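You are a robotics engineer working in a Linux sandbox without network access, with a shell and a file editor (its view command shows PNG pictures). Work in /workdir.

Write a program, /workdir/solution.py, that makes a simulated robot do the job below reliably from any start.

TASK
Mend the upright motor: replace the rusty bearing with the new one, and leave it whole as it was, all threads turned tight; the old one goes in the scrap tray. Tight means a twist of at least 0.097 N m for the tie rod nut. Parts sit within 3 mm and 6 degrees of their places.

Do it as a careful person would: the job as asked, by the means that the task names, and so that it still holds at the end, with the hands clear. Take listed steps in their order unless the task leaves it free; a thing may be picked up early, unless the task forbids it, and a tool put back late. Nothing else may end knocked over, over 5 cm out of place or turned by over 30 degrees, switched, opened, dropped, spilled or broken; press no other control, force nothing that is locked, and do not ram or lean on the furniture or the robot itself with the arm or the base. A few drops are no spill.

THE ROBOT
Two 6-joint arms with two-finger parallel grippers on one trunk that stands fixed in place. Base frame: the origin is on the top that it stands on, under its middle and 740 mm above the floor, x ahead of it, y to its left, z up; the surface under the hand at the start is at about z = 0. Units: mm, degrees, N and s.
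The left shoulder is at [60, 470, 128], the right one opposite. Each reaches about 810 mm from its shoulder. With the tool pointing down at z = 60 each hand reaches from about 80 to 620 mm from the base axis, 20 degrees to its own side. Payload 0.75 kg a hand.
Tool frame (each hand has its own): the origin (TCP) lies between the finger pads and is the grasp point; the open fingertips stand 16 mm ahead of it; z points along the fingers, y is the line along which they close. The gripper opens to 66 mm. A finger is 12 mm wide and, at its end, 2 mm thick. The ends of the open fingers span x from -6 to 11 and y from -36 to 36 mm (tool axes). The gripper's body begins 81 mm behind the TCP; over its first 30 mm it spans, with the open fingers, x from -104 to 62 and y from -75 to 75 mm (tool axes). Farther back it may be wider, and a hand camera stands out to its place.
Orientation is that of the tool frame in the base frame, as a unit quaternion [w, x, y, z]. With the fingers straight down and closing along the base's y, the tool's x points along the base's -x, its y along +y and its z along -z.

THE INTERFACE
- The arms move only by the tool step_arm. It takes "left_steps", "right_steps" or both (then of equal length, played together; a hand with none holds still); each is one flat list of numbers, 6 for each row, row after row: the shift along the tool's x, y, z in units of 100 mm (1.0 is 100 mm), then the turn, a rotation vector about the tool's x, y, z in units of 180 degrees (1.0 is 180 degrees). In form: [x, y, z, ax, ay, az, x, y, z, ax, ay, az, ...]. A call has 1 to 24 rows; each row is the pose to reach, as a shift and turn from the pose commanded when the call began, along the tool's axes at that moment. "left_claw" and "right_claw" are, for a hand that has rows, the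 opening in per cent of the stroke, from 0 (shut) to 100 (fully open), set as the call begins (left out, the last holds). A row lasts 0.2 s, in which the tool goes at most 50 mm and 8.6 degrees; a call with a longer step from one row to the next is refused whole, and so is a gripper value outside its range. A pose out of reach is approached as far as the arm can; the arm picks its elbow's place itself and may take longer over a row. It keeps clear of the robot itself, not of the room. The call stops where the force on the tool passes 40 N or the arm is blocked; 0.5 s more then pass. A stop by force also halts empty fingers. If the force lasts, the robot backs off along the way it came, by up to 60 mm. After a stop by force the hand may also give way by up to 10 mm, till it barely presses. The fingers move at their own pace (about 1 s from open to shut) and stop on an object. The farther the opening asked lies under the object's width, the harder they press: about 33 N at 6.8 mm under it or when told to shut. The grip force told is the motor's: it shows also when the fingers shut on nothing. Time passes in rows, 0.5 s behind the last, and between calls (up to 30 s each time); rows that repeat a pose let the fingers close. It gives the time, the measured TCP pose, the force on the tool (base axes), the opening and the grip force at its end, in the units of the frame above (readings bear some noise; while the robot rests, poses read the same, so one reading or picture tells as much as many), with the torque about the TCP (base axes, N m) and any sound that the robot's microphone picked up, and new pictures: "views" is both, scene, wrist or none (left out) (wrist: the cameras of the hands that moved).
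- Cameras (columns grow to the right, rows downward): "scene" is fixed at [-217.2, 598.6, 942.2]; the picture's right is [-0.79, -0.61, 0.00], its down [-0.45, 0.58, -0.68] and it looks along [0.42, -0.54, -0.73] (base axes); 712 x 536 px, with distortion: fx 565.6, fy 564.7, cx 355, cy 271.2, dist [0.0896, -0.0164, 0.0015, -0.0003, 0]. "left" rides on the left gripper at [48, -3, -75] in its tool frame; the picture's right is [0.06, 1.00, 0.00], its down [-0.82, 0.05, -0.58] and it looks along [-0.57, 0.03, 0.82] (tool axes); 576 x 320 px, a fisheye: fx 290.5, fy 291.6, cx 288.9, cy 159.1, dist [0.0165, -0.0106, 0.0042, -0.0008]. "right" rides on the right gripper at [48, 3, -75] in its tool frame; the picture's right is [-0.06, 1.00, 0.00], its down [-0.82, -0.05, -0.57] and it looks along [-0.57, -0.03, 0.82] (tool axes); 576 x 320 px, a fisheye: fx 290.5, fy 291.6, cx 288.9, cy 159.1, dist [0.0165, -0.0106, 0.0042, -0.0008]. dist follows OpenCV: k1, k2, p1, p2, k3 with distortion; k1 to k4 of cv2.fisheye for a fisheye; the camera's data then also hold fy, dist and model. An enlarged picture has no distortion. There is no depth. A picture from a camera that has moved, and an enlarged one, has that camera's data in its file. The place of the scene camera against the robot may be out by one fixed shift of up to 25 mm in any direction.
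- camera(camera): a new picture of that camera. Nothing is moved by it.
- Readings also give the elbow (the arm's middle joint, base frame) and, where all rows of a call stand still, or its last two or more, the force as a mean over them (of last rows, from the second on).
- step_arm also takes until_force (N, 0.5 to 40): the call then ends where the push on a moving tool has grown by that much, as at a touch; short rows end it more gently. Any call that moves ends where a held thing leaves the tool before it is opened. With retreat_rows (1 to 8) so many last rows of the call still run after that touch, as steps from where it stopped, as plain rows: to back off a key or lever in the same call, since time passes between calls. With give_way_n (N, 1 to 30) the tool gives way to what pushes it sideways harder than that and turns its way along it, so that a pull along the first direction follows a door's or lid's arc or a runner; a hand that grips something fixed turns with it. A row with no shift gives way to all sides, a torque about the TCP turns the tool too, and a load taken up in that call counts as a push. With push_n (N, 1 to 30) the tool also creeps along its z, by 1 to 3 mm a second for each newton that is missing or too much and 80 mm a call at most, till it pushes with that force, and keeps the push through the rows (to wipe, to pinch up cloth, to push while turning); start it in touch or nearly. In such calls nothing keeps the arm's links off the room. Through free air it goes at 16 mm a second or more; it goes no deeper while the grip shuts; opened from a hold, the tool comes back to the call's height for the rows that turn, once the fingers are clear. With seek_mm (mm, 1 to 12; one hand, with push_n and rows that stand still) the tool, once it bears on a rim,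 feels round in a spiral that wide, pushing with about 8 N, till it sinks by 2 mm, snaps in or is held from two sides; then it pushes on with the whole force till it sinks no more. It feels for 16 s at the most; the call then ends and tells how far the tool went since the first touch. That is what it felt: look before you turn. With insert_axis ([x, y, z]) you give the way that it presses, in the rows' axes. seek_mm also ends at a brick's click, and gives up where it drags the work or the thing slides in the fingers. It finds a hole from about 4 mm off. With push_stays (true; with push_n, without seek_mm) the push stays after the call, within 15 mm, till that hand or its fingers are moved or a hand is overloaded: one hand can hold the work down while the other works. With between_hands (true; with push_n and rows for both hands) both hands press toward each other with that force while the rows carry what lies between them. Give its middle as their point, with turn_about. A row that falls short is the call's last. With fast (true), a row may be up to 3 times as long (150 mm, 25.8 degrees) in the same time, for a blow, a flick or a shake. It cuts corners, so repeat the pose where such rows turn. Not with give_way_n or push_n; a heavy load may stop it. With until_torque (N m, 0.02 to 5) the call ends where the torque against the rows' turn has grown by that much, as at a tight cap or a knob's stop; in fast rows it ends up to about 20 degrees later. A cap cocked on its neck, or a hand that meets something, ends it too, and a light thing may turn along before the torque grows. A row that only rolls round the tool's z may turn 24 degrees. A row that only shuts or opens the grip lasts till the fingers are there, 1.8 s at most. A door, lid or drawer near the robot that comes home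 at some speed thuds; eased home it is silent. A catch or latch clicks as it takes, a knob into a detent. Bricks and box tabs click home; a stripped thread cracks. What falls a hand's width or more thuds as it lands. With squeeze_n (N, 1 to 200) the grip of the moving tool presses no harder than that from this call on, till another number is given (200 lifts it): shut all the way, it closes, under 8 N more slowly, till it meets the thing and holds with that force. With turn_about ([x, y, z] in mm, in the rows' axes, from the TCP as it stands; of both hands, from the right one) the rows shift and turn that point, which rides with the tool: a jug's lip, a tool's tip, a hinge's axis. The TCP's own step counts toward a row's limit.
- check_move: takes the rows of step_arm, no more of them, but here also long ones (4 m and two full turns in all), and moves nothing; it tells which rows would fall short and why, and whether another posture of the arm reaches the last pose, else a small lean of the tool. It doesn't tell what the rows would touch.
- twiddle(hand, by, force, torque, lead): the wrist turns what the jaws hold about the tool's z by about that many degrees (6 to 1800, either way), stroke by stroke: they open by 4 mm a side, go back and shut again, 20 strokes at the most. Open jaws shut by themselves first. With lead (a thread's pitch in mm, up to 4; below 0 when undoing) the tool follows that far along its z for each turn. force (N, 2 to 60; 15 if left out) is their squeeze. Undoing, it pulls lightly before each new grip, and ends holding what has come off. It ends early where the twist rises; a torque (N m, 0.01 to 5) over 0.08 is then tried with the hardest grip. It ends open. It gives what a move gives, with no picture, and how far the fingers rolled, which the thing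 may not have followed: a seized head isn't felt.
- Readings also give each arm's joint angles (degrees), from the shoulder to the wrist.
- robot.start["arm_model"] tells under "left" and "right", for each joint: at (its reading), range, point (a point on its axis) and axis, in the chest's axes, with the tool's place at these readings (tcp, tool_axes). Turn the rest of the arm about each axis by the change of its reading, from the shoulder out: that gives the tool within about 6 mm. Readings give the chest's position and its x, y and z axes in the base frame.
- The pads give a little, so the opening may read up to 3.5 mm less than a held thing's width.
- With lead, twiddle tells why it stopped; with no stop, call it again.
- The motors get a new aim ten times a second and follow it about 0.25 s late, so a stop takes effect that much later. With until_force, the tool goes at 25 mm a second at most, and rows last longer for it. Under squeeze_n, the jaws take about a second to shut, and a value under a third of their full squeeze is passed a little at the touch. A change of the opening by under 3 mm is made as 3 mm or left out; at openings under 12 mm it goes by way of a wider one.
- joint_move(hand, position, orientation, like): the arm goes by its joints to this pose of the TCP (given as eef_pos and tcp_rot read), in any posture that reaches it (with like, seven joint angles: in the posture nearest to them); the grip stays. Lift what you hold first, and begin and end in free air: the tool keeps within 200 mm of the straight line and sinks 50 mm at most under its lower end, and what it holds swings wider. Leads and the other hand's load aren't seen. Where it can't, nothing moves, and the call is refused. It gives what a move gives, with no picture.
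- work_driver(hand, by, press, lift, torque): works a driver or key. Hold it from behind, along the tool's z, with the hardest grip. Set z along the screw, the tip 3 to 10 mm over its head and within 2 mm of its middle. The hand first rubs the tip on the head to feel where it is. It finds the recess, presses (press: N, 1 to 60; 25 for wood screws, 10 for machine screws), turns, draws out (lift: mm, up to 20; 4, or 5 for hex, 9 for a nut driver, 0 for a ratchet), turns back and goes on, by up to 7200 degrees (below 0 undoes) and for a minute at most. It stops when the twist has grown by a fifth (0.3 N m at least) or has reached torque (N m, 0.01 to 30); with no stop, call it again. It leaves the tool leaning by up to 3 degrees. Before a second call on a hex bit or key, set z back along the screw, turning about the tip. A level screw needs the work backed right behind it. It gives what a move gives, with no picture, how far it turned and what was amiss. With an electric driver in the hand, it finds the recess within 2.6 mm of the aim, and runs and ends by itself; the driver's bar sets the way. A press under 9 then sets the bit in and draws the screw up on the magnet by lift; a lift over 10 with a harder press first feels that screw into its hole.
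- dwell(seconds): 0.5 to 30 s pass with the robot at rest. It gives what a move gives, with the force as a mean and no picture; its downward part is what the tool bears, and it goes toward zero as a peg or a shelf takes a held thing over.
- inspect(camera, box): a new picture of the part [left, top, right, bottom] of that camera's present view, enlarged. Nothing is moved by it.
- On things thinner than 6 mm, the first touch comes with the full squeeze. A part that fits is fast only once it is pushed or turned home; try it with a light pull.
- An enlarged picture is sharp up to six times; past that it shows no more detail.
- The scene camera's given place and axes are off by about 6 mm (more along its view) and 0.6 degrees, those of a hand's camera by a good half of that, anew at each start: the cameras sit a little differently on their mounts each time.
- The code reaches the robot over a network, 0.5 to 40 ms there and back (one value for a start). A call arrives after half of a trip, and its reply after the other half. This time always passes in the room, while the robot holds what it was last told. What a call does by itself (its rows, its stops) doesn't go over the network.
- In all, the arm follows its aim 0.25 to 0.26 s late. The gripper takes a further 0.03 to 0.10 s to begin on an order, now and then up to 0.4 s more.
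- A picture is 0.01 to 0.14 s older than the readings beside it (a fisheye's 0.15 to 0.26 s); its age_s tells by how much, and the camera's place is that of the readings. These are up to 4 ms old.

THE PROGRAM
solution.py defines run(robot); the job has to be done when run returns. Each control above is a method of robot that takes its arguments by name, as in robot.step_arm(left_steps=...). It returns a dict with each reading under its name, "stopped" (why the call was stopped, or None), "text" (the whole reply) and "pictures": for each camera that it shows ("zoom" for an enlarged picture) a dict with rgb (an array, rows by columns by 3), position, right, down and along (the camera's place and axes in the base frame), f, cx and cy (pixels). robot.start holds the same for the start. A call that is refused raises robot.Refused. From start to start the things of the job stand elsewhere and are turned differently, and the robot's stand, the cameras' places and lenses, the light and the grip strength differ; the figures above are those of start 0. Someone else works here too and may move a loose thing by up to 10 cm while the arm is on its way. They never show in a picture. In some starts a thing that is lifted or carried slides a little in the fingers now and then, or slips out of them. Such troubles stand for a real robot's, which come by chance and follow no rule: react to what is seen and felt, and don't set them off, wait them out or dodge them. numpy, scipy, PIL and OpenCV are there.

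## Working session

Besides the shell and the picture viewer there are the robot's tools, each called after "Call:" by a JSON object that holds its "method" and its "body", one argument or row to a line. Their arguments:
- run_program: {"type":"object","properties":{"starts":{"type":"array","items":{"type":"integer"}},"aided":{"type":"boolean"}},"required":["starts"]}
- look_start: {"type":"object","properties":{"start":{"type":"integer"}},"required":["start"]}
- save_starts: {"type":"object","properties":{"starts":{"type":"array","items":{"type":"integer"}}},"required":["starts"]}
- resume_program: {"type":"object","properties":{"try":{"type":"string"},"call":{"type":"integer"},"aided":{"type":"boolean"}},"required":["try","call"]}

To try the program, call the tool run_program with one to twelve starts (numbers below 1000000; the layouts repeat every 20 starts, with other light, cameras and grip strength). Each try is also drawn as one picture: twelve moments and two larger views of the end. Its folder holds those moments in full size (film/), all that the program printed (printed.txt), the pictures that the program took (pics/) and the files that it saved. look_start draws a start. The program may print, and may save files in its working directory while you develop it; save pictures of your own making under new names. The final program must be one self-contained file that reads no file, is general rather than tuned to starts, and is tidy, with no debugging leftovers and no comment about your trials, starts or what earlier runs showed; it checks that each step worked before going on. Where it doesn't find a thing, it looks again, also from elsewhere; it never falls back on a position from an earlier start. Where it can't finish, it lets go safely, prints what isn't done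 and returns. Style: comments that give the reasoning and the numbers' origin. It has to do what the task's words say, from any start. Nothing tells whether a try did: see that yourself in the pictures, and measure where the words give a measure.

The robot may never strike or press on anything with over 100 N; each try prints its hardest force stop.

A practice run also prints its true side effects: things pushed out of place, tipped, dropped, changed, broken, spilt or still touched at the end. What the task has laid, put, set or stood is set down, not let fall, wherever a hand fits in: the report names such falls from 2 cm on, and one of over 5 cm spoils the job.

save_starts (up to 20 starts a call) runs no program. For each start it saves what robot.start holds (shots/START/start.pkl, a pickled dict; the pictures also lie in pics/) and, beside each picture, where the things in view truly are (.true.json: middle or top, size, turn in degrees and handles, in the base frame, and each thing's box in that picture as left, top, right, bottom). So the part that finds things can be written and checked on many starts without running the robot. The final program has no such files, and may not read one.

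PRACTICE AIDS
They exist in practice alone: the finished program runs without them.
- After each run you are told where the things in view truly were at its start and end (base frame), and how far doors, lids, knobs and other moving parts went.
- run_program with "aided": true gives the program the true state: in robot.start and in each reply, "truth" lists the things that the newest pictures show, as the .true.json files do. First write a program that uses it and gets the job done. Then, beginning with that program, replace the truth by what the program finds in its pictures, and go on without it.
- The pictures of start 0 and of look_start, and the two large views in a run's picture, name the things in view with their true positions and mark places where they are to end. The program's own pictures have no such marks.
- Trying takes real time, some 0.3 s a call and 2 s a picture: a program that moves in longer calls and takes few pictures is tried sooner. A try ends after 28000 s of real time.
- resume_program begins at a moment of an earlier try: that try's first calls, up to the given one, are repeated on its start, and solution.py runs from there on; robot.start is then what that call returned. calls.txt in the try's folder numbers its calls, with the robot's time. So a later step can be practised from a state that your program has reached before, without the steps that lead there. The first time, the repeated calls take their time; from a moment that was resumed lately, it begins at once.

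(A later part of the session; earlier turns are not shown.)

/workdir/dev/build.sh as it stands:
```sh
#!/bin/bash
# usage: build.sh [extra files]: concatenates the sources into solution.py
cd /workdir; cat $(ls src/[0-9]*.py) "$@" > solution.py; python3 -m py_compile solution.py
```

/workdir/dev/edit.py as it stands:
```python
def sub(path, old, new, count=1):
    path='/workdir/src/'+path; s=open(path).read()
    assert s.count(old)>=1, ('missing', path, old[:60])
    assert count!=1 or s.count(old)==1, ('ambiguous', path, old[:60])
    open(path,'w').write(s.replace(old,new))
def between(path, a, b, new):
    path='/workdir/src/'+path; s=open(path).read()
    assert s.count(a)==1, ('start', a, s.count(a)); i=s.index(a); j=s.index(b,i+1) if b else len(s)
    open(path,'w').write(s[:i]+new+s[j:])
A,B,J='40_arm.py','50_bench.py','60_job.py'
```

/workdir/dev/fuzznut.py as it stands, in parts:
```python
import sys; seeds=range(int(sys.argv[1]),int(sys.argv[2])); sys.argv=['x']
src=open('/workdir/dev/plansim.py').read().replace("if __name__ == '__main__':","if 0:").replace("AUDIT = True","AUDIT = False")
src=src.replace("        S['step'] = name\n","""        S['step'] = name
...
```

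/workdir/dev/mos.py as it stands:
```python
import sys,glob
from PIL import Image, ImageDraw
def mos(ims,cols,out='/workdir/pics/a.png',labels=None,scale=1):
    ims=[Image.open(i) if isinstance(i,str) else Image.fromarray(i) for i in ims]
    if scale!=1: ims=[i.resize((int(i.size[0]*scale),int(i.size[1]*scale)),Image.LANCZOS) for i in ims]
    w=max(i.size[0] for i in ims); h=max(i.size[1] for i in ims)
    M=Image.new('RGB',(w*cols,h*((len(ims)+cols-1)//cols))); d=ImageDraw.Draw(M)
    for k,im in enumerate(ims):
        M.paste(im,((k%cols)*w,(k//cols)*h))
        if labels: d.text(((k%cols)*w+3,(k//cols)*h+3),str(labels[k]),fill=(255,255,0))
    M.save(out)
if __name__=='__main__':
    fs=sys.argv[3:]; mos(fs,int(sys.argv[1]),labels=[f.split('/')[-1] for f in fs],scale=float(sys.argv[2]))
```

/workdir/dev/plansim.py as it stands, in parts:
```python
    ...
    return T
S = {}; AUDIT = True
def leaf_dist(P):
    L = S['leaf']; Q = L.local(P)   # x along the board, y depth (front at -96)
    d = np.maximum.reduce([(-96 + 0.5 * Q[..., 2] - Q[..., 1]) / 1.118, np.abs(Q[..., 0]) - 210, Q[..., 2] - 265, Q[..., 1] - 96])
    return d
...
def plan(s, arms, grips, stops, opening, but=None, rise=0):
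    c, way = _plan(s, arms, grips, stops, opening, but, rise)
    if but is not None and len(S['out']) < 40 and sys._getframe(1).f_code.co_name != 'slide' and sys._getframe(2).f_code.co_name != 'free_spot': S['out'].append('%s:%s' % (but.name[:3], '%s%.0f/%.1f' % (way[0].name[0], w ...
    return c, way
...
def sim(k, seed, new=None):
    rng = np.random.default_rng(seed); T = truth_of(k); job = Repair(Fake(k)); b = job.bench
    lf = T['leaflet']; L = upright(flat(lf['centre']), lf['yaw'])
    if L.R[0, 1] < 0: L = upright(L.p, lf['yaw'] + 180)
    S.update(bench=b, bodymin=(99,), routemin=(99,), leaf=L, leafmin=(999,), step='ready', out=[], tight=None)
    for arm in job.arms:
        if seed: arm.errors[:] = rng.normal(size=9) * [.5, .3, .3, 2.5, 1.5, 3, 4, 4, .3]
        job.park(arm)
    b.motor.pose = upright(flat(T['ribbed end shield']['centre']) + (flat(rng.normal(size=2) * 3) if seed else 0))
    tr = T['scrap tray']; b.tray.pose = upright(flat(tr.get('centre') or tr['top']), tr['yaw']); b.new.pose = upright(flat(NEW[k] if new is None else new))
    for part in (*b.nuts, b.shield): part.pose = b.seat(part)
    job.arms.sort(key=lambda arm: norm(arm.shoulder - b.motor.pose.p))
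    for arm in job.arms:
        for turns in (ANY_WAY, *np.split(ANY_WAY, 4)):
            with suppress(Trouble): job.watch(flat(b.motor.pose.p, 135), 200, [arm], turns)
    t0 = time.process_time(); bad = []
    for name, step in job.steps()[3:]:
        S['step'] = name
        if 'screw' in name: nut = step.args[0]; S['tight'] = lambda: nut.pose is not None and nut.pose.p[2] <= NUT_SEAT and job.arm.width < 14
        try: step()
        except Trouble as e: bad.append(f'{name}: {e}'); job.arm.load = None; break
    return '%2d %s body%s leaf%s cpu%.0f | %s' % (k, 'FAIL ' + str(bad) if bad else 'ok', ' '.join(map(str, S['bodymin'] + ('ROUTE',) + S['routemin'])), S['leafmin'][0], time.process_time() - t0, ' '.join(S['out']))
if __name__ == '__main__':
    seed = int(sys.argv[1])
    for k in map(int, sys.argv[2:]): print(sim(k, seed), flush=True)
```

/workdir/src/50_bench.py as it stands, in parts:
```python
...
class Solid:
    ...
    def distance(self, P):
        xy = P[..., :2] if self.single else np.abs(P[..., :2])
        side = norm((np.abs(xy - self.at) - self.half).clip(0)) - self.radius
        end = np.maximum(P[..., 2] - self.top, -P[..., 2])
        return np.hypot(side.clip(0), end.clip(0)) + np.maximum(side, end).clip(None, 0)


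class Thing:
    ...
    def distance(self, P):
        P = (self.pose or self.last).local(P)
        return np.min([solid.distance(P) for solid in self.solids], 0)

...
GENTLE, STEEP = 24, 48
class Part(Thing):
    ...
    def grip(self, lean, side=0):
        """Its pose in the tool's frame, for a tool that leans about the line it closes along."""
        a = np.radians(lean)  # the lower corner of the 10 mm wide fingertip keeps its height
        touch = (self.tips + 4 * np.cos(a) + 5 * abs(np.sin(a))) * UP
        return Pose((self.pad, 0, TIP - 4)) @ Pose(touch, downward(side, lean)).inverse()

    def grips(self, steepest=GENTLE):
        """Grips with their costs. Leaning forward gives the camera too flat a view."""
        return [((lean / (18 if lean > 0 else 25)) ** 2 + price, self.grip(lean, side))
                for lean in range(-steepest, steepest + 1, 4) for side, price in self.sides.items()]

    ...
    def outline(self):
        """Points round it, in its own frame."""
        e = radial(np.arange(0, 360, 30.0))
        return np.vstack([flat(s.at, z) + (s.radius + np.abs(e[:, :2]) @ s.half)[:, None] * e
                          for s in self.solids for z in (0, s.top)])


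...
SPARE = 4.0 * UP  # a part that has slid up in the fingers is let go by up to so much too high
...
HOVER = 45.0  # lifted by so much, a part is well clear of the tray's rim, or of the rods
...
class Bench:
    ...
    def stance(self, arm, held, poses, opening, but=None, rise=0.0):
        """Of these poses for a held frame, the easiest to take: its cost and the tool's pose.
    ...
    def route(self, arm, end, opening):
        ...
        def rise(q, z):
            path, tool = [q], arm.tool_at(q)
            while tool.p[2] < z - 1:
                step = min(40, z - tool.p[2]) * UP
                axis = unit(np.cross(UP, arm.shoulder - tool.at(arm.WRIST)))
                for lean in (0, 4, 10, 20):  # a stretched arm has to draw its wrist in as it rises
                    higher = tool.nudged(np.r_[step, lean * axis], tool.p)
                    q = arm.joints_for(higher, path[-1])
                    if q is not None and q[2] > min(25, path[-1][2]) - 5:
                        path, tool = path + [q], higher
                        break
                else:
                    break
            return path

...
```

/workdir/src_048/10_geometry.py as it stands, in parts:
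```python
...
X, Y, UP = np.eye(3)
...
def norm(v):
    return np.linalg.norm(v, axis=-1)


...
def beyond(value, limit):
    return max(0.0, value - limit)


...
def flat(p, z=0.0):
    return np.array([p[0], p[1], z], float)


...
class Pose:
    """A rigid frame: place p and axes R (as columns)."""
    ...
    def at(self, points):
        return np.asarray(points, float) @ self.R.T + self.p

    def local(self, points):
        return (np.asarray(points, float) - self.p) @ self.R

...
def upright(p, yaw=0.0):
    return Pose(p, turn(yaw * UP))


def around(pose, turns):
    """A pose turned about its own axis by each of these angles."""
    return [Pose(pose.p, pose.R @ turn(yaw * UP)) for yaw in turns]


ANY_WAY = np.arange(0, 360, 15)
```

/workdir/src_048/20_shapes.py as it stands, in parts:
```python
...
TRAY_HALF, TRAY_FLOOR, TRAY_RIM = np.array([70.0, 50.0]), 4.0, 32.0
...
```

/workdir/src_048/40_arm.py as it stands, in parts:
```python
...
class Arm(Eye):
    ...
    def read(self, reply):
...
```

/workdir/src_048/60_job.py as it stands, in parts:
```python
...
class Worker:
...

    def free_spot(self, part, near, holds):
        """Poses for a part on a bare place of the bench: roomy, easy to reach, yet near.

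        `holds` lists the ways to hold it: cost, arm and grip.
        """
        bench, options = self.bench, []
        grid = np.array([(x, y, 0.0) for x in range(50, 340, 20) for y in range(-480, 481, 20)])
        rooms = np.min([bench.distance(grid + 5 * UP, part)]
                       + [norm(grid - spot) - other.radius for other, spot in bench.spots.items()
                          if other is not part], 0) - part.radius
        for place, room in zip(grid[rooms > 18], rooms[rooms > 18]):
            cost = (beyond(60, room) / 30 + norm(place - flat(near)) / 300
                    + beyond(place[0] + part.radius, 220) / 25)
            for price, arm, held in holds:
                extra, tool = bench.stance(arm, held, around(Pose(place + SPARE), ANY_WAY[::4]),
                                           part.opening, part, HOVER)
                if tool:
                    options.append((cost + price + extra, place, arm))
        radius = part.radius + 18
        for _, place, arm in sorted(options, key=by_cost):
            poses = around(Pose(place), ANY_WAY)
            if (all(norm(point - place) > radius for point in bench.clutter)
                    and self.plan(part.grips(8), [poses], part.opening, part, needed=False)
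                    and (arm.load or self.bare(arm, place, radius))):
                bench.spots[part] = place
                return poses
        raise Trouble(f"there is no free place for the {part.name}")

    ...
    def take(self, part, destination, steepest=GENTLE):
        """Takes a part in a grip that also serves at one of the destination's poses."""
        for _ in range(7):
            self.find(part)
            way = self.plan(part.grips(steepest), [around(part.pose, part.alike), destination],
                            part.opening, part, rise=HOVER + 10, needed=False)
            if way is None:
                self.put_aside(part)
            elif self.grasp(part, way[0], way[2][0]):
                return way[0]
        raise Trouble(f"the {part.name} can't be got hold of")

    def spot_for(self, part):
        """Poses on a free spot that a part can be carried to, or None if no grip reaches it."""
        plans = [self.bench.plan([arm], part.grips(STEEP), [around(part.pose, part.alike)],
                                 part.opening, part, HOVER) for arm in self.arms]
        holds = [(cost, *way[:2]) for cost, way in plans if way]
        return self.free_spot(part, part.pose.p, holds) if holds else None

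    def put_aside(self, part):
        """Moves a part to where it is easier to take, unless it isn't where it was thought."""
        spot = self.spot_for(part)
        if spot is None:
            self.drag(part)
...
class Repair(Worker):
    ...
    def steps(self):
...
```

```bash
cd /workdir; sed -n '520,600p' runs/051_start0/log.txt | grep -vE "candidates|match_found|TRUE (rib|new|scr|leaf)" | cut -c1-300
```

```text
   shift([-0.  -0.  -9.5]) -> None q[  38.6   -5.6  141.5    0.5   41.7 -136.2] lag[ 0.54  0.38  0.17 -0.4  -0.74  0.48] F[ 1. -2. 14.] w12.2 tip[ 250.7 -319.2    1.4] foot<[ 250.6 -319.1   -0.9] y59.8 t0.2> (1c 0.0s)
   > release(right)  #602
 > find(first nut)  #605
 > put_aside(first nut)  #605
  > free_spot(first nut, [ 250.4 -319.3    0. ], [[0.40, right, <[-0.5  0.  19.3] y180.0 t4.0>]])  #605
    travel(right, <[ 211.1 -365.6   90.2] y-135.0 t15.0>) -> None q[ 36.5 -16.2 136.3  -0.6  73.1  -3.1] lag[-0.26 -0.22 -0.01 -0.2   0.06  0.62] F[1. 1. 2.] w65.9 tip[ 208.2 -368.1   74.5] (2c 0.1s)
   bare(right, [ 250. -320.    0.], 25.50) -> False v128 (4c 0.1s)
    travel(right, <[203.9 -89.4  90.2] y-60.0 t15.0>) -> None q[ 74.4  19.8  90.6  -9.3  78.6 -37.6] lag[ 0.14 -0.15 -1.04 -0.19 -0.1  -0.6 ] F[-1. -7. -1.] w65.9 tip[204.6 -92.8  76.5] (1c 0.1s)
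   bare(right, [170. -40.   0.], 25.50) -> True v129 (3c 0.1s)
  < free_spot -> [<[170. -40.   0.] y0.0 t0.0>..24]  (7c 4.5s)
  > grasp(first nut, right, <[ 248.7 -319.3   19.5] y-0.2 t8.0>)  #612
   travel(right, <[ 242.5 -319.3   64.1] y-0.2 t8.0>) -> None q[  43.6  -16.8  142.2   -5.5   47.6 -127.5] lag[ 0.21 -0.12 -0.23 -0.52  0.2   1.04] F[-1.  1.  3.] w25.9 tip[ 244.4 -319.6   45.2] (1c 0.1s)
   check(right, first nut) -> True <[ 250.6 -318.9    0. ] y59.6 t0.0> fit(0.45/59 <[ 250.6 -318.9   -0.8] y119.6 t0.6> d[ 0.3  0.5 -0.8  0.2 -0.2 19.9]) v130 (2c 0.2s)
   settle(<[ 248.9 -318.8   19.5] y-0.4 t8.0>) -> True gap[ 0.25  0.27  0.79  0.16  0.08 -0.01] (0c 0.0s)
   > lift(right, first nut)  #617
    shift([ 0.  0. 25.]) -> None q[  42.8  -12.5  144.    -6.9   42.7 -125.2] lag[-0.28 -0.83 -1.02  0.21  0.29 -0.79] F[-0.  1. -5.] w12.2 tip[ 247.2 -324.4   21.2] foot<[ 246.9 -323.5   19.5] y58.6 t1.1> (1c 0.0s)
    check_hold(right) -> None v131 0.45 held [-0.6  -0.07 18.12] [ -8.8  -5.6 119.5] d[ 0.2 -0.7 -0.2  0.   0.7  0.2] q[  42.8  -12.5  143.9   -6.9   42.8 -125.2] lag[-0.26 -0.82 -0.94  0.15  0.23 -0.75] F[0] w12.2 tip[ 247.4 -324.2   21.5] foot<[ 247.1 -324.1   19.4] y58.8 t1.6> (2c 0.1s)
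  < grasp -> True  (8c 0.3s)
  > carry(right, [<[170. -40.   0.] y0.0 t0.0>..24], 30)  #620
   travel(right, <[171.  -41.9  48. ] y119.8 t8.7>) -> None q[ 72.2  19.3  98.8   8.9  54.2 133.9] lag[ 0.18 -0.44  0.47  0.22 -0.71 -0.6 ] F[ 1. -0.  3.] w12.2 tip[171.9 -38.8  35.8] foot<[172.  -39.   33.7] y179.5 t0.0> (3c 0.1s)
  < carry -> <[170. -40.   0.] y180.0 t0.0>  (3c 0.2s)
  > set_down(right, <[170. -40.   0.] y180.0 t0.0>)  #623
   check_hold(right) -> None v132 0.41 held [-0.63 -0.06 18.16] [ -8.8  -5.5 119.4] d[-0.2 -0.  -0.8  0.1  0.   0.1] q[ 72.2  19.4  99.    9.   54.  133.9] lag[ 0.17 -0.46  0.34  0.16 -0.5  -0.58] F[0] w12.2 tip[171.7 -38.8  35.1] foot<[171.8 -39.   32.9] y179.7 t0.1> (2c 0.1s)
   shift([-0.  -0.  -8.7]) -> None q[ 72.5  22.2 101.6   9.9  48.3 132.5] lag[ 0.32 -0.1   0.08 -0.18 -0.34 -0.15] F[ 1. -0.  8.] w12.2 tip[168.5 -38.9   2.3] foot<[168.6 -39.2   0.1] y-179.8 t0.4> (1c 0.0s)
   > release(right)  #627
 > find(first nut)  #630
 > grasp(first nut, left, <[172.2 -40.5  20. ] y140.1 t20.0>)  #630
   travel(right, <[ 285.  -437.1  310. ] y180.0 t0.0>) -> None q[  8.2 -23.2  97.5   1.4 104.1  13. ] lag[-0.5   0.28 -1.36  0.04  0.29 -0.57] F[-4.  2. -4.] w65.9 tip[ 283.9 -436.8  293.2] (3c 0.1s)
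  travel(left, <[184.  -50.4  62.3] y140.1 t20.0>) -> None q[ 72.7  59.3  26.2  10.5 110.5  34.5] lag[ 0.24  0.84 -3.45  0.26  1.39  0.59] F[-4. 15. -2.] w25.9 tip[181.4 -45.5  51.9] (5c 0.3s)
  check(left, first nut) -> True <[170.6 -37.4   0.6] y179.7 t0.0> fit(0.59/57 <[170.6 -37.4   0.6] y179.7 t0.0> d[ 1.6  0.5  0.3 -0.  -0.  -0.4]) v133 (2c 0.2s)
  settle(<[173.8 -40.   20.3] y139.7 t20.0>) -> True gap[ 0.08 -0.75 -1.   -0.29 -0.15 -0.02] (2c 0.0s)
  > lift(left, first nut)  #641
   shift([ 0.  0. 25.]) -> None q[ 73.5  54.3  40.5  10.1 102.   33.6] lag[-0.09 -1.22 -2.97  0.3   1.18  0.23] F[-1.  2. -5.] w13.4 tip[170.2 -35.3  29. ] foot<[170.4 -34.2  21.4] y179.9 t0.9> (1c 0.0s)
   check_hold(left) -> None v134 0.45 held [-2.01  0.17 21.64] [-24.5  -8.4 138.3] d[-0.  -1.   2.  -0.3 -0.5  0.3] q[ 73.5  54.3  40.4  10.  102.1  33.6] lag[-0.1  -1.22 -2.86  0.35  1.1   0.27] F[0] w13.4 tip[170.3 -35.4  29.5] foot<[170.4 -35.2  23.5] y-179.8 t0.7> (2c 0.1s)
 < grasp -> True  (14c 0.6s)
< take -> left  (127c 22.2s)
> insert(left)  #644
 > carry(left, [<[199.2 166.6 143.5] y-0.0 t0.0>..6], 20.50)  #644
  ! travel: the left arm was stopped: short of its aim
 ! carry: the left arm was stopped: short of its aim
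! insert: the left arm was stopped: short of its aim
TROUBLE the left arm was stopped: short of its aim
   TRUE tie rod nut [171.0, -35.0, 193.0] [15.0, 13.0, 11.0] yaw 60.0 tilt 11
   TRUE tie rod nut [179.0, -393.0, 6.0] [15.0, 13.0, 11.0] yaw 45.0 tilt 0
> recover()  #646
 > free_spot(first nut, [170.5 -37.3 189.7], [[0, left, <[-2.   0.2 21.6] y-41.7 t19.9>]])  #647
 < free_spot -> [<[130. -80.   0.] y0.0 t0.0>..24]  (0c 1.9s)
 > carry(left, [<[130. -80.   0.] y0.0 t0.0>..24], 30)  #647
  travel(left, <[135.2 -78.1  51. ] y-160.0 t19.9>) -> None q[75.2 43.1 59.8 19.7 75.2 89.6] lag[ 0.26 -0.75  0.21  0.03 -0.04 -0.45] F[ 1. -3.  2.] w13.4 tip[132.7 -81.3  38. ] foot<[132.6 -81.2  32. ] y-119.5 t0.3> (2c 0.1s)
 < carry -> <[130. -80.   0.] y-120.0 t0.0>  (2c 0.1s)
 > set_down(left, <[130. -80.   0.] y-120.0 t0.0>)  #649
  check_hold(left) -> None v135 0.52 held [-2.09  0.1  21.83] [-24.4  -8.7 138.3] d[-0.2 -0.  -0.6 -0.2 -0.1  0.2] q[75.2 43.1 59.8 19.7 75.1 89.6] lag[ 0.24 -0.79  0.19  0.03 -0.01 -0.45] F[0] w13.4 tip[132.5 -81.3  37.6] foot<[132.4 -81.3  31.4] y-119.5 t0.5> (2c 0.1s)
  shift([-0.  -0.  -8.9]) -> None q[75.6 45.3 61.8 19.8 71.8 87.9] lag[ 0.28 -0.61  0.5   0.39 -0.52 -0.46] F[ 2. -2.  8.] w13.4 tip[129.6 -80.6   6.8] foot<[129.6 -80.6   0.6] y-120.3 t0.3> (1c 0.0s)
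  > release(left)  #653
> find(first nut)  #659
> take(first nut, [<[199.2 166.6 143.5] y-0.0 t0.0>..6])  #659
 > find(first nut)  #659
 > grasp(first nut, left, <[134.3 -80.8  20.2] y179.7 t24.0>)  #659
  travel(left, <[152.6 -80.9  61.3] y179.7 t24.0>) -> None q[72.9 53.8 39.5 22.1 94.3 72. ] lag[-0.18 -1.97 -0.32 -0.12 -0.01 -0.65] F[  5. -19.   0.] w26.6 tip[143.8 -79.7  44.4] (2c 0.0s)
  check(left, first nut) -> True <[129.7 -80.5   0.2] y-120.0 t0.0> fit(0.58/56 <[129.7 -80.5   0.2] y-60.0 t0.3> d[ 0.3  0.3 -0.4  0.1 -0.1 20.2]) v136 (2c 0.2s)
  settle(<[134.6 -80.5  19.8] y180.0 t24.0>) -> True gap[-0.73  0.25 -1.2   0.16  0.12  0.27] (4c 0.0s)
  > lift(left, first nut)  #669
   shift([ 0.  0. 25.]) -> None q[74.5 53.5 44.1 21.8 90.1 71.8] lag[ 0.19 -2.01 -0.62  0.19 -0.15  0.29] F[-1.  6. -4.] w12.2 tip[128.6 -79.7  23.1] foot<[129.1 -79.6  16.5] y-120.2 t0.9> (1c 0.0s)
   check_hold(left) -> None v137 0.61 held [-3.01  0.   21.08] [-25.7 -15.  118.1] d[ 0.1  0.   1.3 -0.2 -0.9 -0.5] q[74.5 53.5 44.  21.8 90.2 71.8] lag[ 0.18 -2.   -0.53  0.18 -0.25  0.27] F[0] w12.2 tip[128.5 -79.7  23.7] foot<[129.2 -79.6  17.9] y-120.7 t1.0> (2c 0.1s)
 < grasp -> True  (13c 0.3s)
< take -> left  (13c 0.5s)
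> insert(left)  #672
 > carry(left, [<[199.2 166.6 143.5] y-0.0 t0.0>..6], 20.50)  #672
  travel(left, <[205.2 166.5 184.4] y-179.7 t24.6>) -> None q[53.8  4.9 95.8 18.3 94.4 51.5] lag[-0.3  -0.07 -0.16  0.07 -0.08 -0.31] F[ 0. -2.  3.] w12.2 tip[196.1 166.3 170.2] foot<[196.8 166.4 164.4] y-120.5 t0.2> (2c 0.1s)
 < carry -> <[199.2 166.6 143.5] y-120.0 t0.0>  (2c 0.1s)
 fix(left) -> fit(0.53/303 <[198.6  99.   -0.6] y-0.1 t0.2> d[-0.6 -0.6 -0.4  0.2 -0.  -0.1]) v138 trim[ 0.43  0.36  0.31 -0.23  0.06  0.06] (2c 0.3s)
 check_hold(left) -> None v139 0.66 held [-3.03  0.12 20.87] [-26.3 -14.9 117.6] d[ 0.1  0.1  0.2  0.5 -0.5  0.4] q[53.8  4.9 96.  18.3 94.3 51.5] lag[-0.32 -0.09 -0.3   0.07  0.04 -0.3 ] F[0] w12.2 tip[196.5 166.7 169.8] foot<[197.2 166.8 164.1] y-120.0 t0.7> (1c 0.1s)
 settle(<[205.3 166.6 173.2] y179.7 t25.1>, [-3.   0.1 20.9]) -> True gap[ 0.2  -0.44  1.03  0.01  0.03 -0.21] (0c 0.0s)
 lower(<[205.3 166.6 166.2] y179.7 t25.1>, [-3.   0.1 20.9]) -> None q[53.1  6.  98.2 18.7 91.4 49.3] lag[-0.29 -0.33 -0.12  0.25  0.08  0.4 ] F[ 1. -1.  2.] w12.2 tip[199.1 166.3 151.9] foot<[199.8 166.4 146.2] y-120.3 t0.1> (2c 0.0s)
 check_hold(left) -> None v140 0.66 held [-2.95  0.17 20.77] [-26.2 -14.5 117.7] d[-0.   0.1  0.   0.2  0.3 -0.2] q[53.1  6.1 98.2 18.7 91.4 49.3] lag[-0.3  -0.36 -0.1   0.28  0.03  0.39] F[0] w12.2 tip[199.1 166.5 151.8] foot<[199.7 166.6 146.2] y-120.4 t0.3> (2c 0.1s)
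 lower(<[205.2 166.6 163.6] y179.7 t24.9>, [-2.9  0.2 20.8]) -> None q[52.8  6.1 98.7 19.2 91.  49.1] lag[ 0.01  0.04  0.57 -0.01 -1.01  0.07] F[ 3. -1. 14.] w12.2 tip[198.8 166.7 149.8] foot<[199.4 166.8 144.3] y-120.0 t0.8> (4c 0.0s)
 > release(left)  #686
```

```bash
cd /workdir; cp -r src src_051; python3 - <<'E'
exec(open('/workdir/dev/edit.py').read())
sub(J, '''    def free_spot(self, part, near, holds):
        """Poses for a part on a bare place of the bench: roomy, easy to reach, yet near.

        `holds` lists the ways to hold it: cost, arm and grip.
        """
        bench, options = self.bench, []
''', '''    def holds(self, part, poses, steepest):
        """Each arm's easiest way to hold a part at one of these poses: cost, arm and grip."""
        plans = [self.bench.plan([arm], part.grips(steepest), [poses], part.opening, part, HOVER)
                 for arm in self.arms]
        return [(cost, *way[:2]) for cost, way in plans if way]

    def free_spot(self, part, near, holds, onward=()):
        """Poses for a part on a bare place of the bench: roomy, easy to reach, yet near.

        One of `holds` has to bring it there. If it can be, one of `onward` can take it on.
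        """
        def strain(place, price, arm, held):
            poses = around(Pose(place + SPARE), ANY_WAY[::4])
            return price + bench.stance(arm, held, poses, part.opening, part, HOVER)[0]

        bench, options = self.bench, []
''')
sub(J, '''                    + beyond(place[0] + part.radius, 220) / 25)
            for price, arm, held in holds:
                extra, tool = bench.stance(arm, held, around(Pose(place + SPARE), ANY_WAY[::4]),
                                           part.opening, part, HOVER)
                if tool:
                    options.append((cost + price + extra, place, arm))
        radius = part.radius + 18
        for _, place, arm in sorted(options, key=by_cost):
            poses = around(Pose(place), ANY_WAY)
            if (all(norm(point - place) > radius for point in bench.clutter)
''', '''                    + beyond(place[0] + part.radius, 220) / 25
                    + min([100] + [strain(place, *hold) for hold in onward]))
            options += [(cost + strain(place, *hold), place, hold[1]) for hold in holds]
        radius = part.radius + 18
        for cost, place, arm in sorted(options, key=by_cost):
            poses = around(Pose(place), ANY_WAY)
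            if (cost < np.inf and all(norm(point - place) > radius for point in bench.clutter)
''')
sub(J, '''                self.put_aside(part)
            elif self.grasp''', '''                self.put_aside(part, self.holds(part, destination, steepest))
            elif self.grasp''')
sub(J, '''    def spot_for(self, part):
        """Poses on a free spot that a part can be carried to, or None if no grip reaches it."""
        plans = [self.bench.plan([arm], part.grips(STEEP), [around(part.pose, part.alike)],
                                 part.opening, part, HOVER) for arm in self.arms]
        holds = [(cost, *way[:2]) for cost, way in plans if way]
        return self.free_spot(part, part.pose.p, holds) if holds else None

    def put_aside(self, part):
        """Moves a part to where it is easier to take, unless it isn't where it was thought."""
        spot = self.spot_for(part)
''', '''    def spot_for(self, part, onward=()):
        """Poses on a free spot that a part can be carried to, or None if no grip reaches it."""
        holds = self.holds(part, around(part.pose, part.alike), STEEP)
        return self.free_spot(part, part.pose.p, holds, onward) if holds else None

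    def put_aside(self, part, onward=()):
        """Moves a part to where it is easier to take, unless it isn't where it was thought."""
        spot = self.spot_for(part, onward)
''')
sub(B, "q[2] > min(25, path[-1][2]) - 5", "q[2] > min(35, path[-1][2]) - 5")
E
dev/build.sh; sed -i "s/sys._getframe(2).f_code.co_name != 'free_spot'/sys._getframe(2).f_code.co_name not in ('free_spot',)/" dev/plansim.py
(OMP_NUM_THREADS=1 timeout 570 python3 dev/plansim.py 5 0 1 3 4 5 6 7 8 9 10 > /tmp/ps0.txt 2>&1 &); OMP_NUM_THREADS=1 timeout 570 python3 dev/plansim.py 5 11 12 13 14 15 16 17 18 19 > /tmp/ps1.txt 2>&1; sleep 30; cat /tmp/ps0.txt /tmp/ps1.txt | sed -E 's/\[[-0-9. ]+\] \[[-0-9. ]+\]//g' | cut -c1-520
```

```text
 0 ok body7.5 scrap tray take the first nut off  ROUTE 14.0 motor put the end shield on  leaf188 cpu33 | end:l0/0.1 end:r20/1.5 bare[150 280] fir:l0/0.0 bare[210 -40] sec:l0/0.0 bare[230 360] end:l0/0.1 end:r20/1.5 bare[150 280] end:l0/0.1 rus:r16/1.1 new:- new:l0/0.0 new:r16/0.7 new:- new:r40/4.1 bare[  90 -280] new:r40/4.3 new:r16/0.7 new:l0/0.0 end:l0/0.1 fir:l0/0.0 fir:l0/0.0 sec:l0/0.2 sec:l0/0.0
 1 ok body6.5 scrap tray put the rusty bearing   ROUTE 10.6 motor put the new bearing on  leaf69 cpu41 | end:r0/0.1 end:l16/1.3 bare[130 140] fir:l0/0.2 bare[210  40] sec:r0/0.3 bare[ 110 -240] end:r0/0.1 end:l16/1.3 bare[130 180] end:l16/1.4 rus:r4/0.4 new:- new:r0/0.0 new:l16/0.7 new:r32/5.4 new:- bare[250 160] new:r32/7.5 new:l16/1.2 new:r0/0.0 end:l20/1.8 fir:l4/0.2 fir:l0/0.2 sec:r4/0.4 sec:r0/0.0
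 3 ok body3.0 scrap tray put the rusty bearing   ROUTE 13.6 motor put the rusty bearing   leaf121 cpu29 | end:l8/0.2 end:r12/0.4 bare[130 260] fir:l1/1.9 bare[210 180] sec:r4/8.6 bare[ 210 -120] end:l8/0.2 end:r12/0.4 bare[110 240] end:l8/0.3 rus:r12/0.8 new:r12/0.6 new:l8/0.2 end:l8/0.3 fir:l4/0.2 fir:l1/0.8 sec:r8/0.5 sec:r4/7.6
 4 ok body3.0 scrap tray put the rusty bearing   ROUTE 13.6 motor put the rusty bearing   leaf41 cpu42 | end:l8/0.2 end:r12/0.4 bare[130 260] fir:l1/1.9 bare[210 180] sec:r4/8.6 bare[ 150 -100] end:l8/0.2 end:r12/0.4 bare[110 240] end:l8/0.3 rus:r12/0.8 new:- new:l8/0.2 new:r12/0.4 new:- new:r40/3.1 bare[ 110 -120] new:r40/5.6 new:r12/0.5 new:l8/0.2 end:l8/0.3 fir:l4/0.2 fir:l1/0.8 sec:r8/0.7 sec:r4/7.6
 5 ok body8.3 scrap tray put the rusty bearing   ROUTE 12.8 end shield screw the second nut t  leaf131 cpu24 | end:l0/0.1 end:r20/1.5 bare[150 280] fir:l0/0.0 bare[210 -60] sec:l0/0.0 bare[ 210 -100] end:l0/0.1 end:r20/1.5 bare[150 280] end:l0/0.1 rus:r16/1.0 new:l4/3.5 new:l0/0.0 end:l0/0.1 fir:l4/0.1 fir:l0/0.0 sec:l4/0.2 sec:l0/0.0
 6 ok body16.3 motor take the end shield of  ROUTE 14.0 motor put the end shield on  leaf107 cpu24 | end:l0/0.1 end:r20/1.5 bare[150 280] fir:l0/0.0 bare[210 -80] sec:l0/0.0 bare[230 360] end:l0/0.1 end:r20/1.5 bare[150 280] end:l0/0.1 rus:r16/1.2 new:l4/0.5 new:l0/0.0 end:l0/0.1 fir:l4/0.1 fir:l0/0.0 sec:l0/0.2 sec:l0/0.0
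 7 ok body13.8 scrap tray take the second nut of  ROUTE 13.0 end shield screw the second nut t  leaf121 cpu24 | end:l0/0.1 end:r20/1.5 bare[150 280] fir:l0/0.0 bare[210 -60] sec:l0/0.0 bare[ 210 -100] end:l0/0.1 end:r20/1.5 bare[150 280] end:l0/0.1 rus:r16/1.2 new:r16/0.8 new:l0/0.0 end:l0/0.1 fir:l4/0.1 fir:l0/0.0 sec:l4/0.4 sec:l0/0.0
 8 ok body2.8 scrap tray take the first nut off  ROUTE 13.2 scrap tray put the new bearing on  leaf86 cpu23 | end:l0/0.1 end:r20/1.5 bare[150 280] fir:l0/0.0 bare[210 -40] sec:l0/0.0 bare[230 360] end:l0/0.1 end:r20/1.5 bare[150 280] end:l0/0.1 rus:r16/1.1 new:r24/1.4 new:l0/0.0 end:l0/0.1 fir:l8/1.4 fir:l0/0.0 sec:l0/0.2 sec:l0/0.0
11 ok body6.3 scrap tray put the rusty bearing   ROUTE 14.0 motor put the end shield on  leaf121 cpu24 | end:r0/0.1 end:l0/0.1 bare[130 220] fir:l0/0.0 bare[210 320] sec:r0/0.3 bare[ 110 -260] end:r0/0.1 end:l0/0.1 bare[130 220] end:l4/0.1 rus:r0/0.3 new:r20/1.1 new:r0/0.0 end:l4/0.4 fir:l0/0.0 fir:l0/0.0 sec:r4/0.4 sec:r0/0.0
12 ok body8.0 scrap tray put the rusty bearing   ROUTE 13.5 motor put the rusty bearing   leaf130 cpu24 | end:l0/0.1 end:r0/0.1 bare[130 260] fir:l0/0.0 bare[230 360] sec:l0/0.1 bare[230 200] end:l0/0.1 end:r0/0.1 bare[130 260] end:l0/0.1 rus:r4/0.6 new:r16/0.7 new:l0/0.0 end:l0/0.1 fir:l0/0.2 fir:l0/0.0 sec:l0/0.2 sec:l0/0.1
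13 ok body17.8 motor screw the second nut t  ROUTE 14.0 motor put the end shield on  leaf132 cpu24 | end:l0/0.1 end:r0/0.1 bare[130 260] fir:l0/0.0 bare[230 360] sec:l0/0.1 bare[230 200] end:l0/0.1 end:r0/0.1 bare[130 260] end:l0/0.1 rus:r4/0.4 new:r4/0.1 new:l0/0.0 end:l0/0.1 fir:l0/0.2 fir:l0/0.0 sec:l0/0.2 sec:l0/0.1
14 ok body8.1 scrap tray put the rusty bearing   ROUTE 13.9 motor put the new bearing on  leaf44 cpu24 | end:l0/0.1 end:r20/1.5 bare[150 280] fir:l0/0.0 bare[230 360] sec:l0/0.0 bare[250 320] end:l0/0.1 end:r20/1.5 bare[150 280] end:l0/0.1 rus:r16/1.1 new:r20/1.3 new:l0/0.0 end:l0/0.1 fir:l0/0.2 fir:l0/0.0 sec:l4/0.4 sec:l0/0.0
15 ok body13.9 scrap tray take the second nut of  ROUTE 12.3 end shield take the second nut of  leaf128 cpu22 | end:l0/0.1 end:r20/1.5 bare[150 280] fir:l0/0.0 bare[210 -60] sec:l0/0.0 bare[ 210 -100] end:l0/0.1 end:r20/1.5 bare[150 280] end:l0/0.1 rus:r16/1.2 new:r16/0.8 new:l0/0.0 end:l0/0.1 fir:l4/0.1 fir:l0/0.0 sec:l4/0.4 sec:l0/0.0
16 ok body16.2 scrap tray put the new bearing on  ROUTE 12.9 end shield take the end shield of  leaf118 cpu23 | end:l0/0.1 end:r20/1.5 bare[150 280] fir:l0/0.0 bare[210 -40] sec:l0/0.0 bare[210 -80] end:l0/0.1 end:r20/1.5 bare[150 280] end:l0/0.1 rus:r16/1.2 new:r16/0.7 new:l0/0.0 end:l0/0.1 fir:l0/0.0 fir:l0/0.0 sec:l4/0.1 sec:l0/0.0
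17 ok body5.7 scrap tray put the rusty bearing   ROUTE 13.8 motor screw the second nut t  leaf121 cpu26 | end:l4/0.2 end:r20/1.7 bare[150 280] fir:l0/0.0 bare[210 -60] sec:l7/22.8 bare[210 -20] end:l4/0.2 end:r20/1.7 bare[150 280] end:l4/0.2 rus:r20/1.4 new:r20/1.0 new:l8/0.1 end:l4/0.2 fir:l4/0.1 fir:l0/0.0 sec:l12/0.3 sec:l7/22.2
18 ok body8.3 scrap tray put the rusty bearing   ROUTE 7.8 motor put the new bearing on  leaf169 cpu25 | end:l0/0.1 end:r20/1.5 bare[150 280] fir:l0/0.0 bare[210 -40] sec:l0/0.0 bare[210 -80] end:l0/0.1 end:r20/1.5 bare[150 280] end:l0/0.1 rus:r16/1.0 new:r20/1.5 new:l0/0.0 end:l0/0.1 fir:l0/0.0 fir:l0/0.0 sec:l0/0.2 sec:l0/0.0
19 ok body13.8 scrap tray take the second nut of  ROUTE 12.8 motor take the first nut off  leaf146 cpu36 | end:l0/0.1 end:r20/1.5 bare[150 280] fir:l0/0.0 bare[210 -60] sec:l0/0.0 bare[ 210 -100] end:l0/0.1 end:r20/1.5 bare[150 280] end:l0/0.1 rus:r16/1.2 new:- new:l0/0.0 new:r16/0.7 new:- new:r28/1.8 bare[ 110 -220] new:r28/1.8 new:r16/0.7 new:l0/0.0 end:l0/0.1 fir:l4/0.1 fir:l0/0.0 sec:l4/0.4 sec:l0/0.0
```

```bash
cd /workdir; head -12 dev/lib.py; (OMP_NUM_THREADS=1 timeout 280 python3 dev/plansim.py 5 9 > /tmp/ps0.txt 2>&1 &); OMP_NUM_THREADS=1 timeout 280 python3 dev/plansim.py 5 10 2 > /tmp/ps1.txt 2>&1; sleep 3;  cat /tmp/ps0.txt /tmp/ps1.txt | sed -E 's/\[[-0-9. ]+\] \[[-0-9. ]+\]//g' | cut -c1-620
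```

```text
import glob as _g, sys
sys.path.insert(0,'/workdir/dev')
for _f in sorted(_g.glob('/workdir/src/[0-9]*.py'))+['/workdir/dev/harness.py']: exec(compile(open(_f).read(),_f,'exec'))
from mos import mos
def over(m,k=1.5):
    v=m.view; im=cv2.resize(v.rgb,None,fx=k,fy=k,interpolation=cv2.INTER_CUBIC)
    for p,w in zip(getattr(m,'uv',[]),getattr(m,'w',[])): cv2.circle(im,tuple(int(x) for x in ((p+.5)*k-.5)*16),14,(0,255,0) if w>.1 else (255,0,0),-1,16,4)
    return im
def hough(views,rs,zs,at=(0,0),n=120,hide=None):
    H=np.zeros((len(zs),len(rs))); e=radial(np.arange(n)*360/n)
    for v in views:
        gx,gy=(cv2.Sobel(v.image,cv2.CV_32F,*k,scale=.25) for k in((1,0),(0,1)))
 9 ok body8.2 scrap tray put the rusty bearing   ROUTE 12.9 motor put the new bearing on  leaf17 cpu36 | end:l0/0.1 end:r20/1.5 bare[150 280] fir:l0/0.0 bare[230 360] sec:l0/0.0 bare[250 320] end:l0/0.1 end:r20/1.5 bare[150 280] end:l0/0.1 rus:r16/1.0 new:- new:l0/0.0 new:r16/0.7 new:- new:r36/4.9 bare[ 110 -240] new:r36/5.3 new:r16/0.7 new:l0/0.0 end:l0/0.1 fir:l0/0.2 fir:l0/0.0 sec:l4/0.4 sec:l0/0.0

10 ok body13.8 scrap tray take the second nut of  ROUTE 13.0 end shield screw the second nut t  leaf89 cpu24 | end:l0/0.1 end:r20/1.5 bare[150 280] fir:l0/0.0 bare[230 360] sec:l0/0.0 bare[ 210 -100] end:l0/0.1 end:r20/1.5 bare[150 280] end:l0/0.1 rus:r16/1.2 new:l0/0.3 new:l0/0.0 end:l0/0.1 fir:l0/0.2 fir:l0/0.0 sec:l4/0.4 sec:l0/0.0
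10 ok body13.8 scrap tray take the second nut of  ROUTE 13.0 end shield screw the second nut t  leaf89 cpu25 | end:l0/0.1 end:r20/1.5 bare[150 280] fir:l0/0.0 bare[230 360] sec:l0/0.0 bare[ 210 -100] end:l0/0.1 end:r20/1.5 bare[150 280] end:l0/0.1 rus:r16/1.2 new:l0/0.3 new:l0/0.0 end:l0/0.1 fir:l0/0.2 fir:l0/0.0 sec:l4/0.4 sec:l0/0.0
 2 ok body5.6 top put the new bearing on  ROUTE 13.9 motor put the new bearing on  leaf136 cpu101 | end:l0/0.1 end:r20/1.5 bare[150 280] fir:l0/0.0 bare[230 360] sec:l0/0.0 bare[250 320] end:l0/0.1 end:r20/1.5 bare[150 280] end:l0/0.1 rus:l0/1.0 new:- new:l0/0.0 new:r16/0.7 new:- new:- 76s DRAG[82. 72.]>[ 84. -78.] new:r20/1.1 new:l0/0.0 end:l0/0.1 fir:l0/0.2 fir:l0/0.0 sec:l4/0.4 sec:l0/0.0
```

```bash
cd /workdir; sed -i "s#_g.glob('/workdir/src/\[0-9\]\*.py')#_g.glob(__import__('os').environ.get('SRC','/workdir/src')+'/[0-9]*.py')#" dev/lib.py; (SRC=/workdir/src_051 OMP_NUM_THREADS=1 timeout 280 python3 dev/plansim.py 5 0 1 4 19 > /tmp/ps2.txt 2>&1 &); cat > dev/fuzzside.py <<'E'
import sys; seeds=range(int(sys.argv[1]),int(sys.argv[2])); sys.argv=['x']
src=open('/workdir/dev/plansim.py').read().replace("if __name__ == '__main__':","if 0:").replace("AUDIT = True","AUDIT = False")
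src=src.replace("in job.steps()[3:]:", "in job.steps()[3:6] + job.steps()[10:]:")
src=src.replace("        S['step'] = name\n","""        S['step'] = name
        if name.startswith('screw the %s' % ('first', 'second')[seed % 2]):
            S['out'].clear(); thing = step.args[0]; home = thing.pose
            for _ in range(200):
                thing.pose = upright(flat((rng.uniform(40, 300), rng.uniform(-400, 400))), rng.uniform(0, 360))
                rim = thing.pose.at(thing.outline()[:12] + 5 * UP)
                if b.distance(rim, thing).min() > 3 and rim[:, 0].min() > -15 and leaf_dist(rim).min() > 5 and (np.abs(b.tray.pose.local(thing.pose.p)[:2]) > TRAY_HALF).any(): break
            S['out'].append('%s %s>%s room %.0f' % (thing.name, home.p[:2].round(), thing.pose.p[:2].round(), b.distance(rim, thing).min()))
""")
exec(src)
for seed in seeds: print(seed, sim(int(np.random.default_rng(seed).integers(20)), seed)[:660], flush=True)
E
OMP_NUM_THREADS=1 timeout 560 python3 dev/fuzzside.py 2000 2030 > /tmp/fs0.txt 2>&1; cat /tmp/ps2.txt | sed -E 's/body.*cpu/cpu/; s/end:.*rus:/rus:/' | cut -c1-300; cat /tmp/fs0.txt | sed -E 's/body.*cpu/cpu/' | cut -c1-330
```

```text
 0 ok cpu24 | rus:r16/1.1 new:- new:- new:r40/4.1 bare[  90 -280] new:r40/4.3 new:r16/0.7 new:l0/0.0 end:l0/0.1 fir:l0/0.0 fir:l0/0.0 sec:l0/0.2 sec:l0/0.0
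 1 ok cpu26 | rus:r4/0.4 new:- new:r32/5.4 new:- bare[  90 -280] new:r32/7.5 new:r4/0.2 new:r0/0.0 end:l20/1.8 fir:l4/0.2 fir:l0/0.2 sec:r4/0.4 sec:r0/0.0
 4 ok cpu29 | rus:r12/0.8 new:- new:- new:r40/3.1 bare[  70 -280] new:r40/5.9 new:r12/0.5 new:l8/0.2 end:l8/0.3 fir:l4/0.2 fir:l1/0.8 sec:r8/0.7 sec:r4/7.6
19 ok cpu24 | rus:r16/1.2 new:- new:- new:r28/1.8 bare[ 110 -180] new:r28/1.8 new:r16/0.7 new:l0/0.0 end:l0/0.1 fir:l4/0.1 fir:l0/0.0 sec:l4/0.4 sec:l0/0.0
2000  4 ok cpu26 | first nut [ 210. -100.]>[  82. -273.] room 60 fir:- fir:l4/0.1 fir:- fir:- fir:r16/0.5 bare[210 -80] fir:r16/0.8 fir:l4/1.3 fir:l0/0.3 sec:l12/0.6 sec:l8/29.0
2001  0 ok cpu12 | second nut [230. 360.]>[145. 283.] room 86 sec:l0/0.0 sec:l0/0.0
2002 16 ok cpu11 | first nut [210. -40.]>[ 90. 270.] room 83 fir:l12/0.3 fir:l0/0.0 sec:l4/0.1 sec:l0/0.0
2003 15 ok cpu12 | second nut [230. 361.]>[293. 232.] room 43 sec:l4/4.2 sec:l0/0.0
2004 14 ok cpu23 | first nut [170. 260.]>[ 190. -346.] room 60 fir:- fir:l0/0.0 fir:- fir:- fir:r8/0.1 bare[310 -20] fir:r8/6.0 fir:l4/6.2 fir:l0/0.0 sec:l0/0.0 sec:l0/0.0
2005  6 ok cpu11 | second nut [210. 320.]>[246. 352.] room 100 sec:l4/1.0 sec:l0/0.0
2006  3 ok cpu15 | first nut [210. 180.]>[280. 179.] room 58 fir:l12/3.4 fir:l2/2.1 sec:l12/1.0 sec:r10/45.2
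2007  7 ok cpu12 | second nut [210. -60.]>[136. 240.] room 48 sec:l8/0.2 sec:l0/0.0
2008 13 ok cpu13 | first nut [230. 360.]>[ 158. -361.] room 28 fir:r24/2.6 fir:l0/0.3 sec:l4/0.2 sec:l0/0.1
2009 18 ok cpu12 | second nut [230. 360.]>[175. -24.] room 4 sec:r24/2.9 sec:r0/0.2
2010 15 ok cpu10 | first nut [210. -60.]>[230. -29.] room 22 fir:l0/0.4 fir:l0/0.0 sec:l4/0.3 sec:l0/0.0
2011 14 ok cpu11 | second nut [250. 320.]>[ 145. -311.] room 61 sec:r8/0.5 sec:r0/0.0
2012 17 ok cpu21 | first nut [210. -60.]>[ 297. -238.] room 40 fir:- fir:l0/0.0 fir:- fir:- fir:r16/4.1 bare[210 -80] fir:r16/4.1 fir:l4/0.5 fir:l0/0.0 sec:l12/0.4 sec:l7/22.2
2013  9 ok cpu23 | second nut [250. 320.]>[  59. -111.] room 20 sec:- sec:l0/0.0 sec:r4/0.1 sec:- sec:r28/1.8 bare[ 130 -240] sec:r28/1.8 sec:r4/0.1 sec:r0/0.1
2014  7 ok cpu20 | first nut [210. -60.]>[149. -22.] room 9 fir:- fir:l0/0.0 fir:- fir:- fir:r16/2.3 bare[210 -60] fir:r16/2.6 fir:l4/0.4 fir:l0/0.0 sec:l0/0.2 sec:l0/0.0
2015 15 ok cpu10 | second nut [ 210. -100.]>[132. 207.] room 21 sec:l8/0.4 sec:l0/0.0
2016  4 ok cpu26 | first nut [210. 180.]>[  80. -118.] room 56 fir:- fir:l4/0.1 fir:- fir:- fir:r28/1.8 bare[210 -80] fir:r28/2.2 fir:l4/1.0 fir:l1/0.9 sec:r12/0.8 sec:r8/28.9
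2017  8 ok cpu11 | second nut [250. -40.]>[ 183. -233.] room 17 sec:r4/0.5 sec:l0/0.3
2018  6 ok cpu12 | first nut [170. 260.]>[165. 359.] room 34 fir:l24/1.0 fir:l0/0.0 sec:l0/0.0 sec:l0/0.0
2019  6 ok cpu12 | second nut [230. 360.]>[ 253. -296.] room 19 sec:r4/2.3 sec:r0/0.0
2020  0 ok cpu11 | first nut [210. -40.]>[192. -59.] room 13 fir:l0/0.4 fir:l0/0.0 sec:l4/0.3 sec:l0/0.0
2021 15 ok cpu22 | second nut [ 210. -100.]>[ 72. -37.] room 22 sec:- sec:l0/0.0 sec:r4/0.1 sec:- sec:r32/2.0 bare[ 130 -220] sec:r32/2.0 sec:r4/0.2 sec:l0/0.3
2022 14 ok cpu24 | first nut [230. 360.]>[ 105. -350.] room 8 fir:- fir:l0/0.0 fir:- fir:- fir:r44/5.7 bare[310 -20] fir:r32/27.9 fir:l4/7.8 fir:l0/0.0 sec:l4/0.4 sec:l0/0.0
2023  9 ok cpu13 | second nut [210. 320.]>[ 169. -234.] room 41 sec:r4/0.4 sec:r0/0.1
2024  4 ok cpu26 | first nut [210. 180.]>[ 267. -229.] room 10 fir:- fir:l8/0.2 fir:- fir:- fir:r12/6.7 bare[ 210 -120] fir:r12/6.7 fir:l12/0.9 fir:l2/2.2 sec:r12/0.9 sec:r9/36.4
2025  8 ok cpu85 | second nut [250. -40.]>[94. 63.] room 13 sec:- sec:l0/0.0 sec:r4/0.1 sec:- sec:- 74s DRAG[94. 63.]>[ 93. -48.] sec:r24/1.4 sec:r0/0.1
2026 17 ok cpu15 | first nut [210. -60.]>[177. -55.] room 34 fir:l12/0.7 fir:l0/0.1 sec:l12/0.4 sec:l7/22.3
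2027 12 ok cpu14 | second nut [230. 200.]>[ 276. -367.] room 120 sec:r12/3.2 sec:r0/0.1
```

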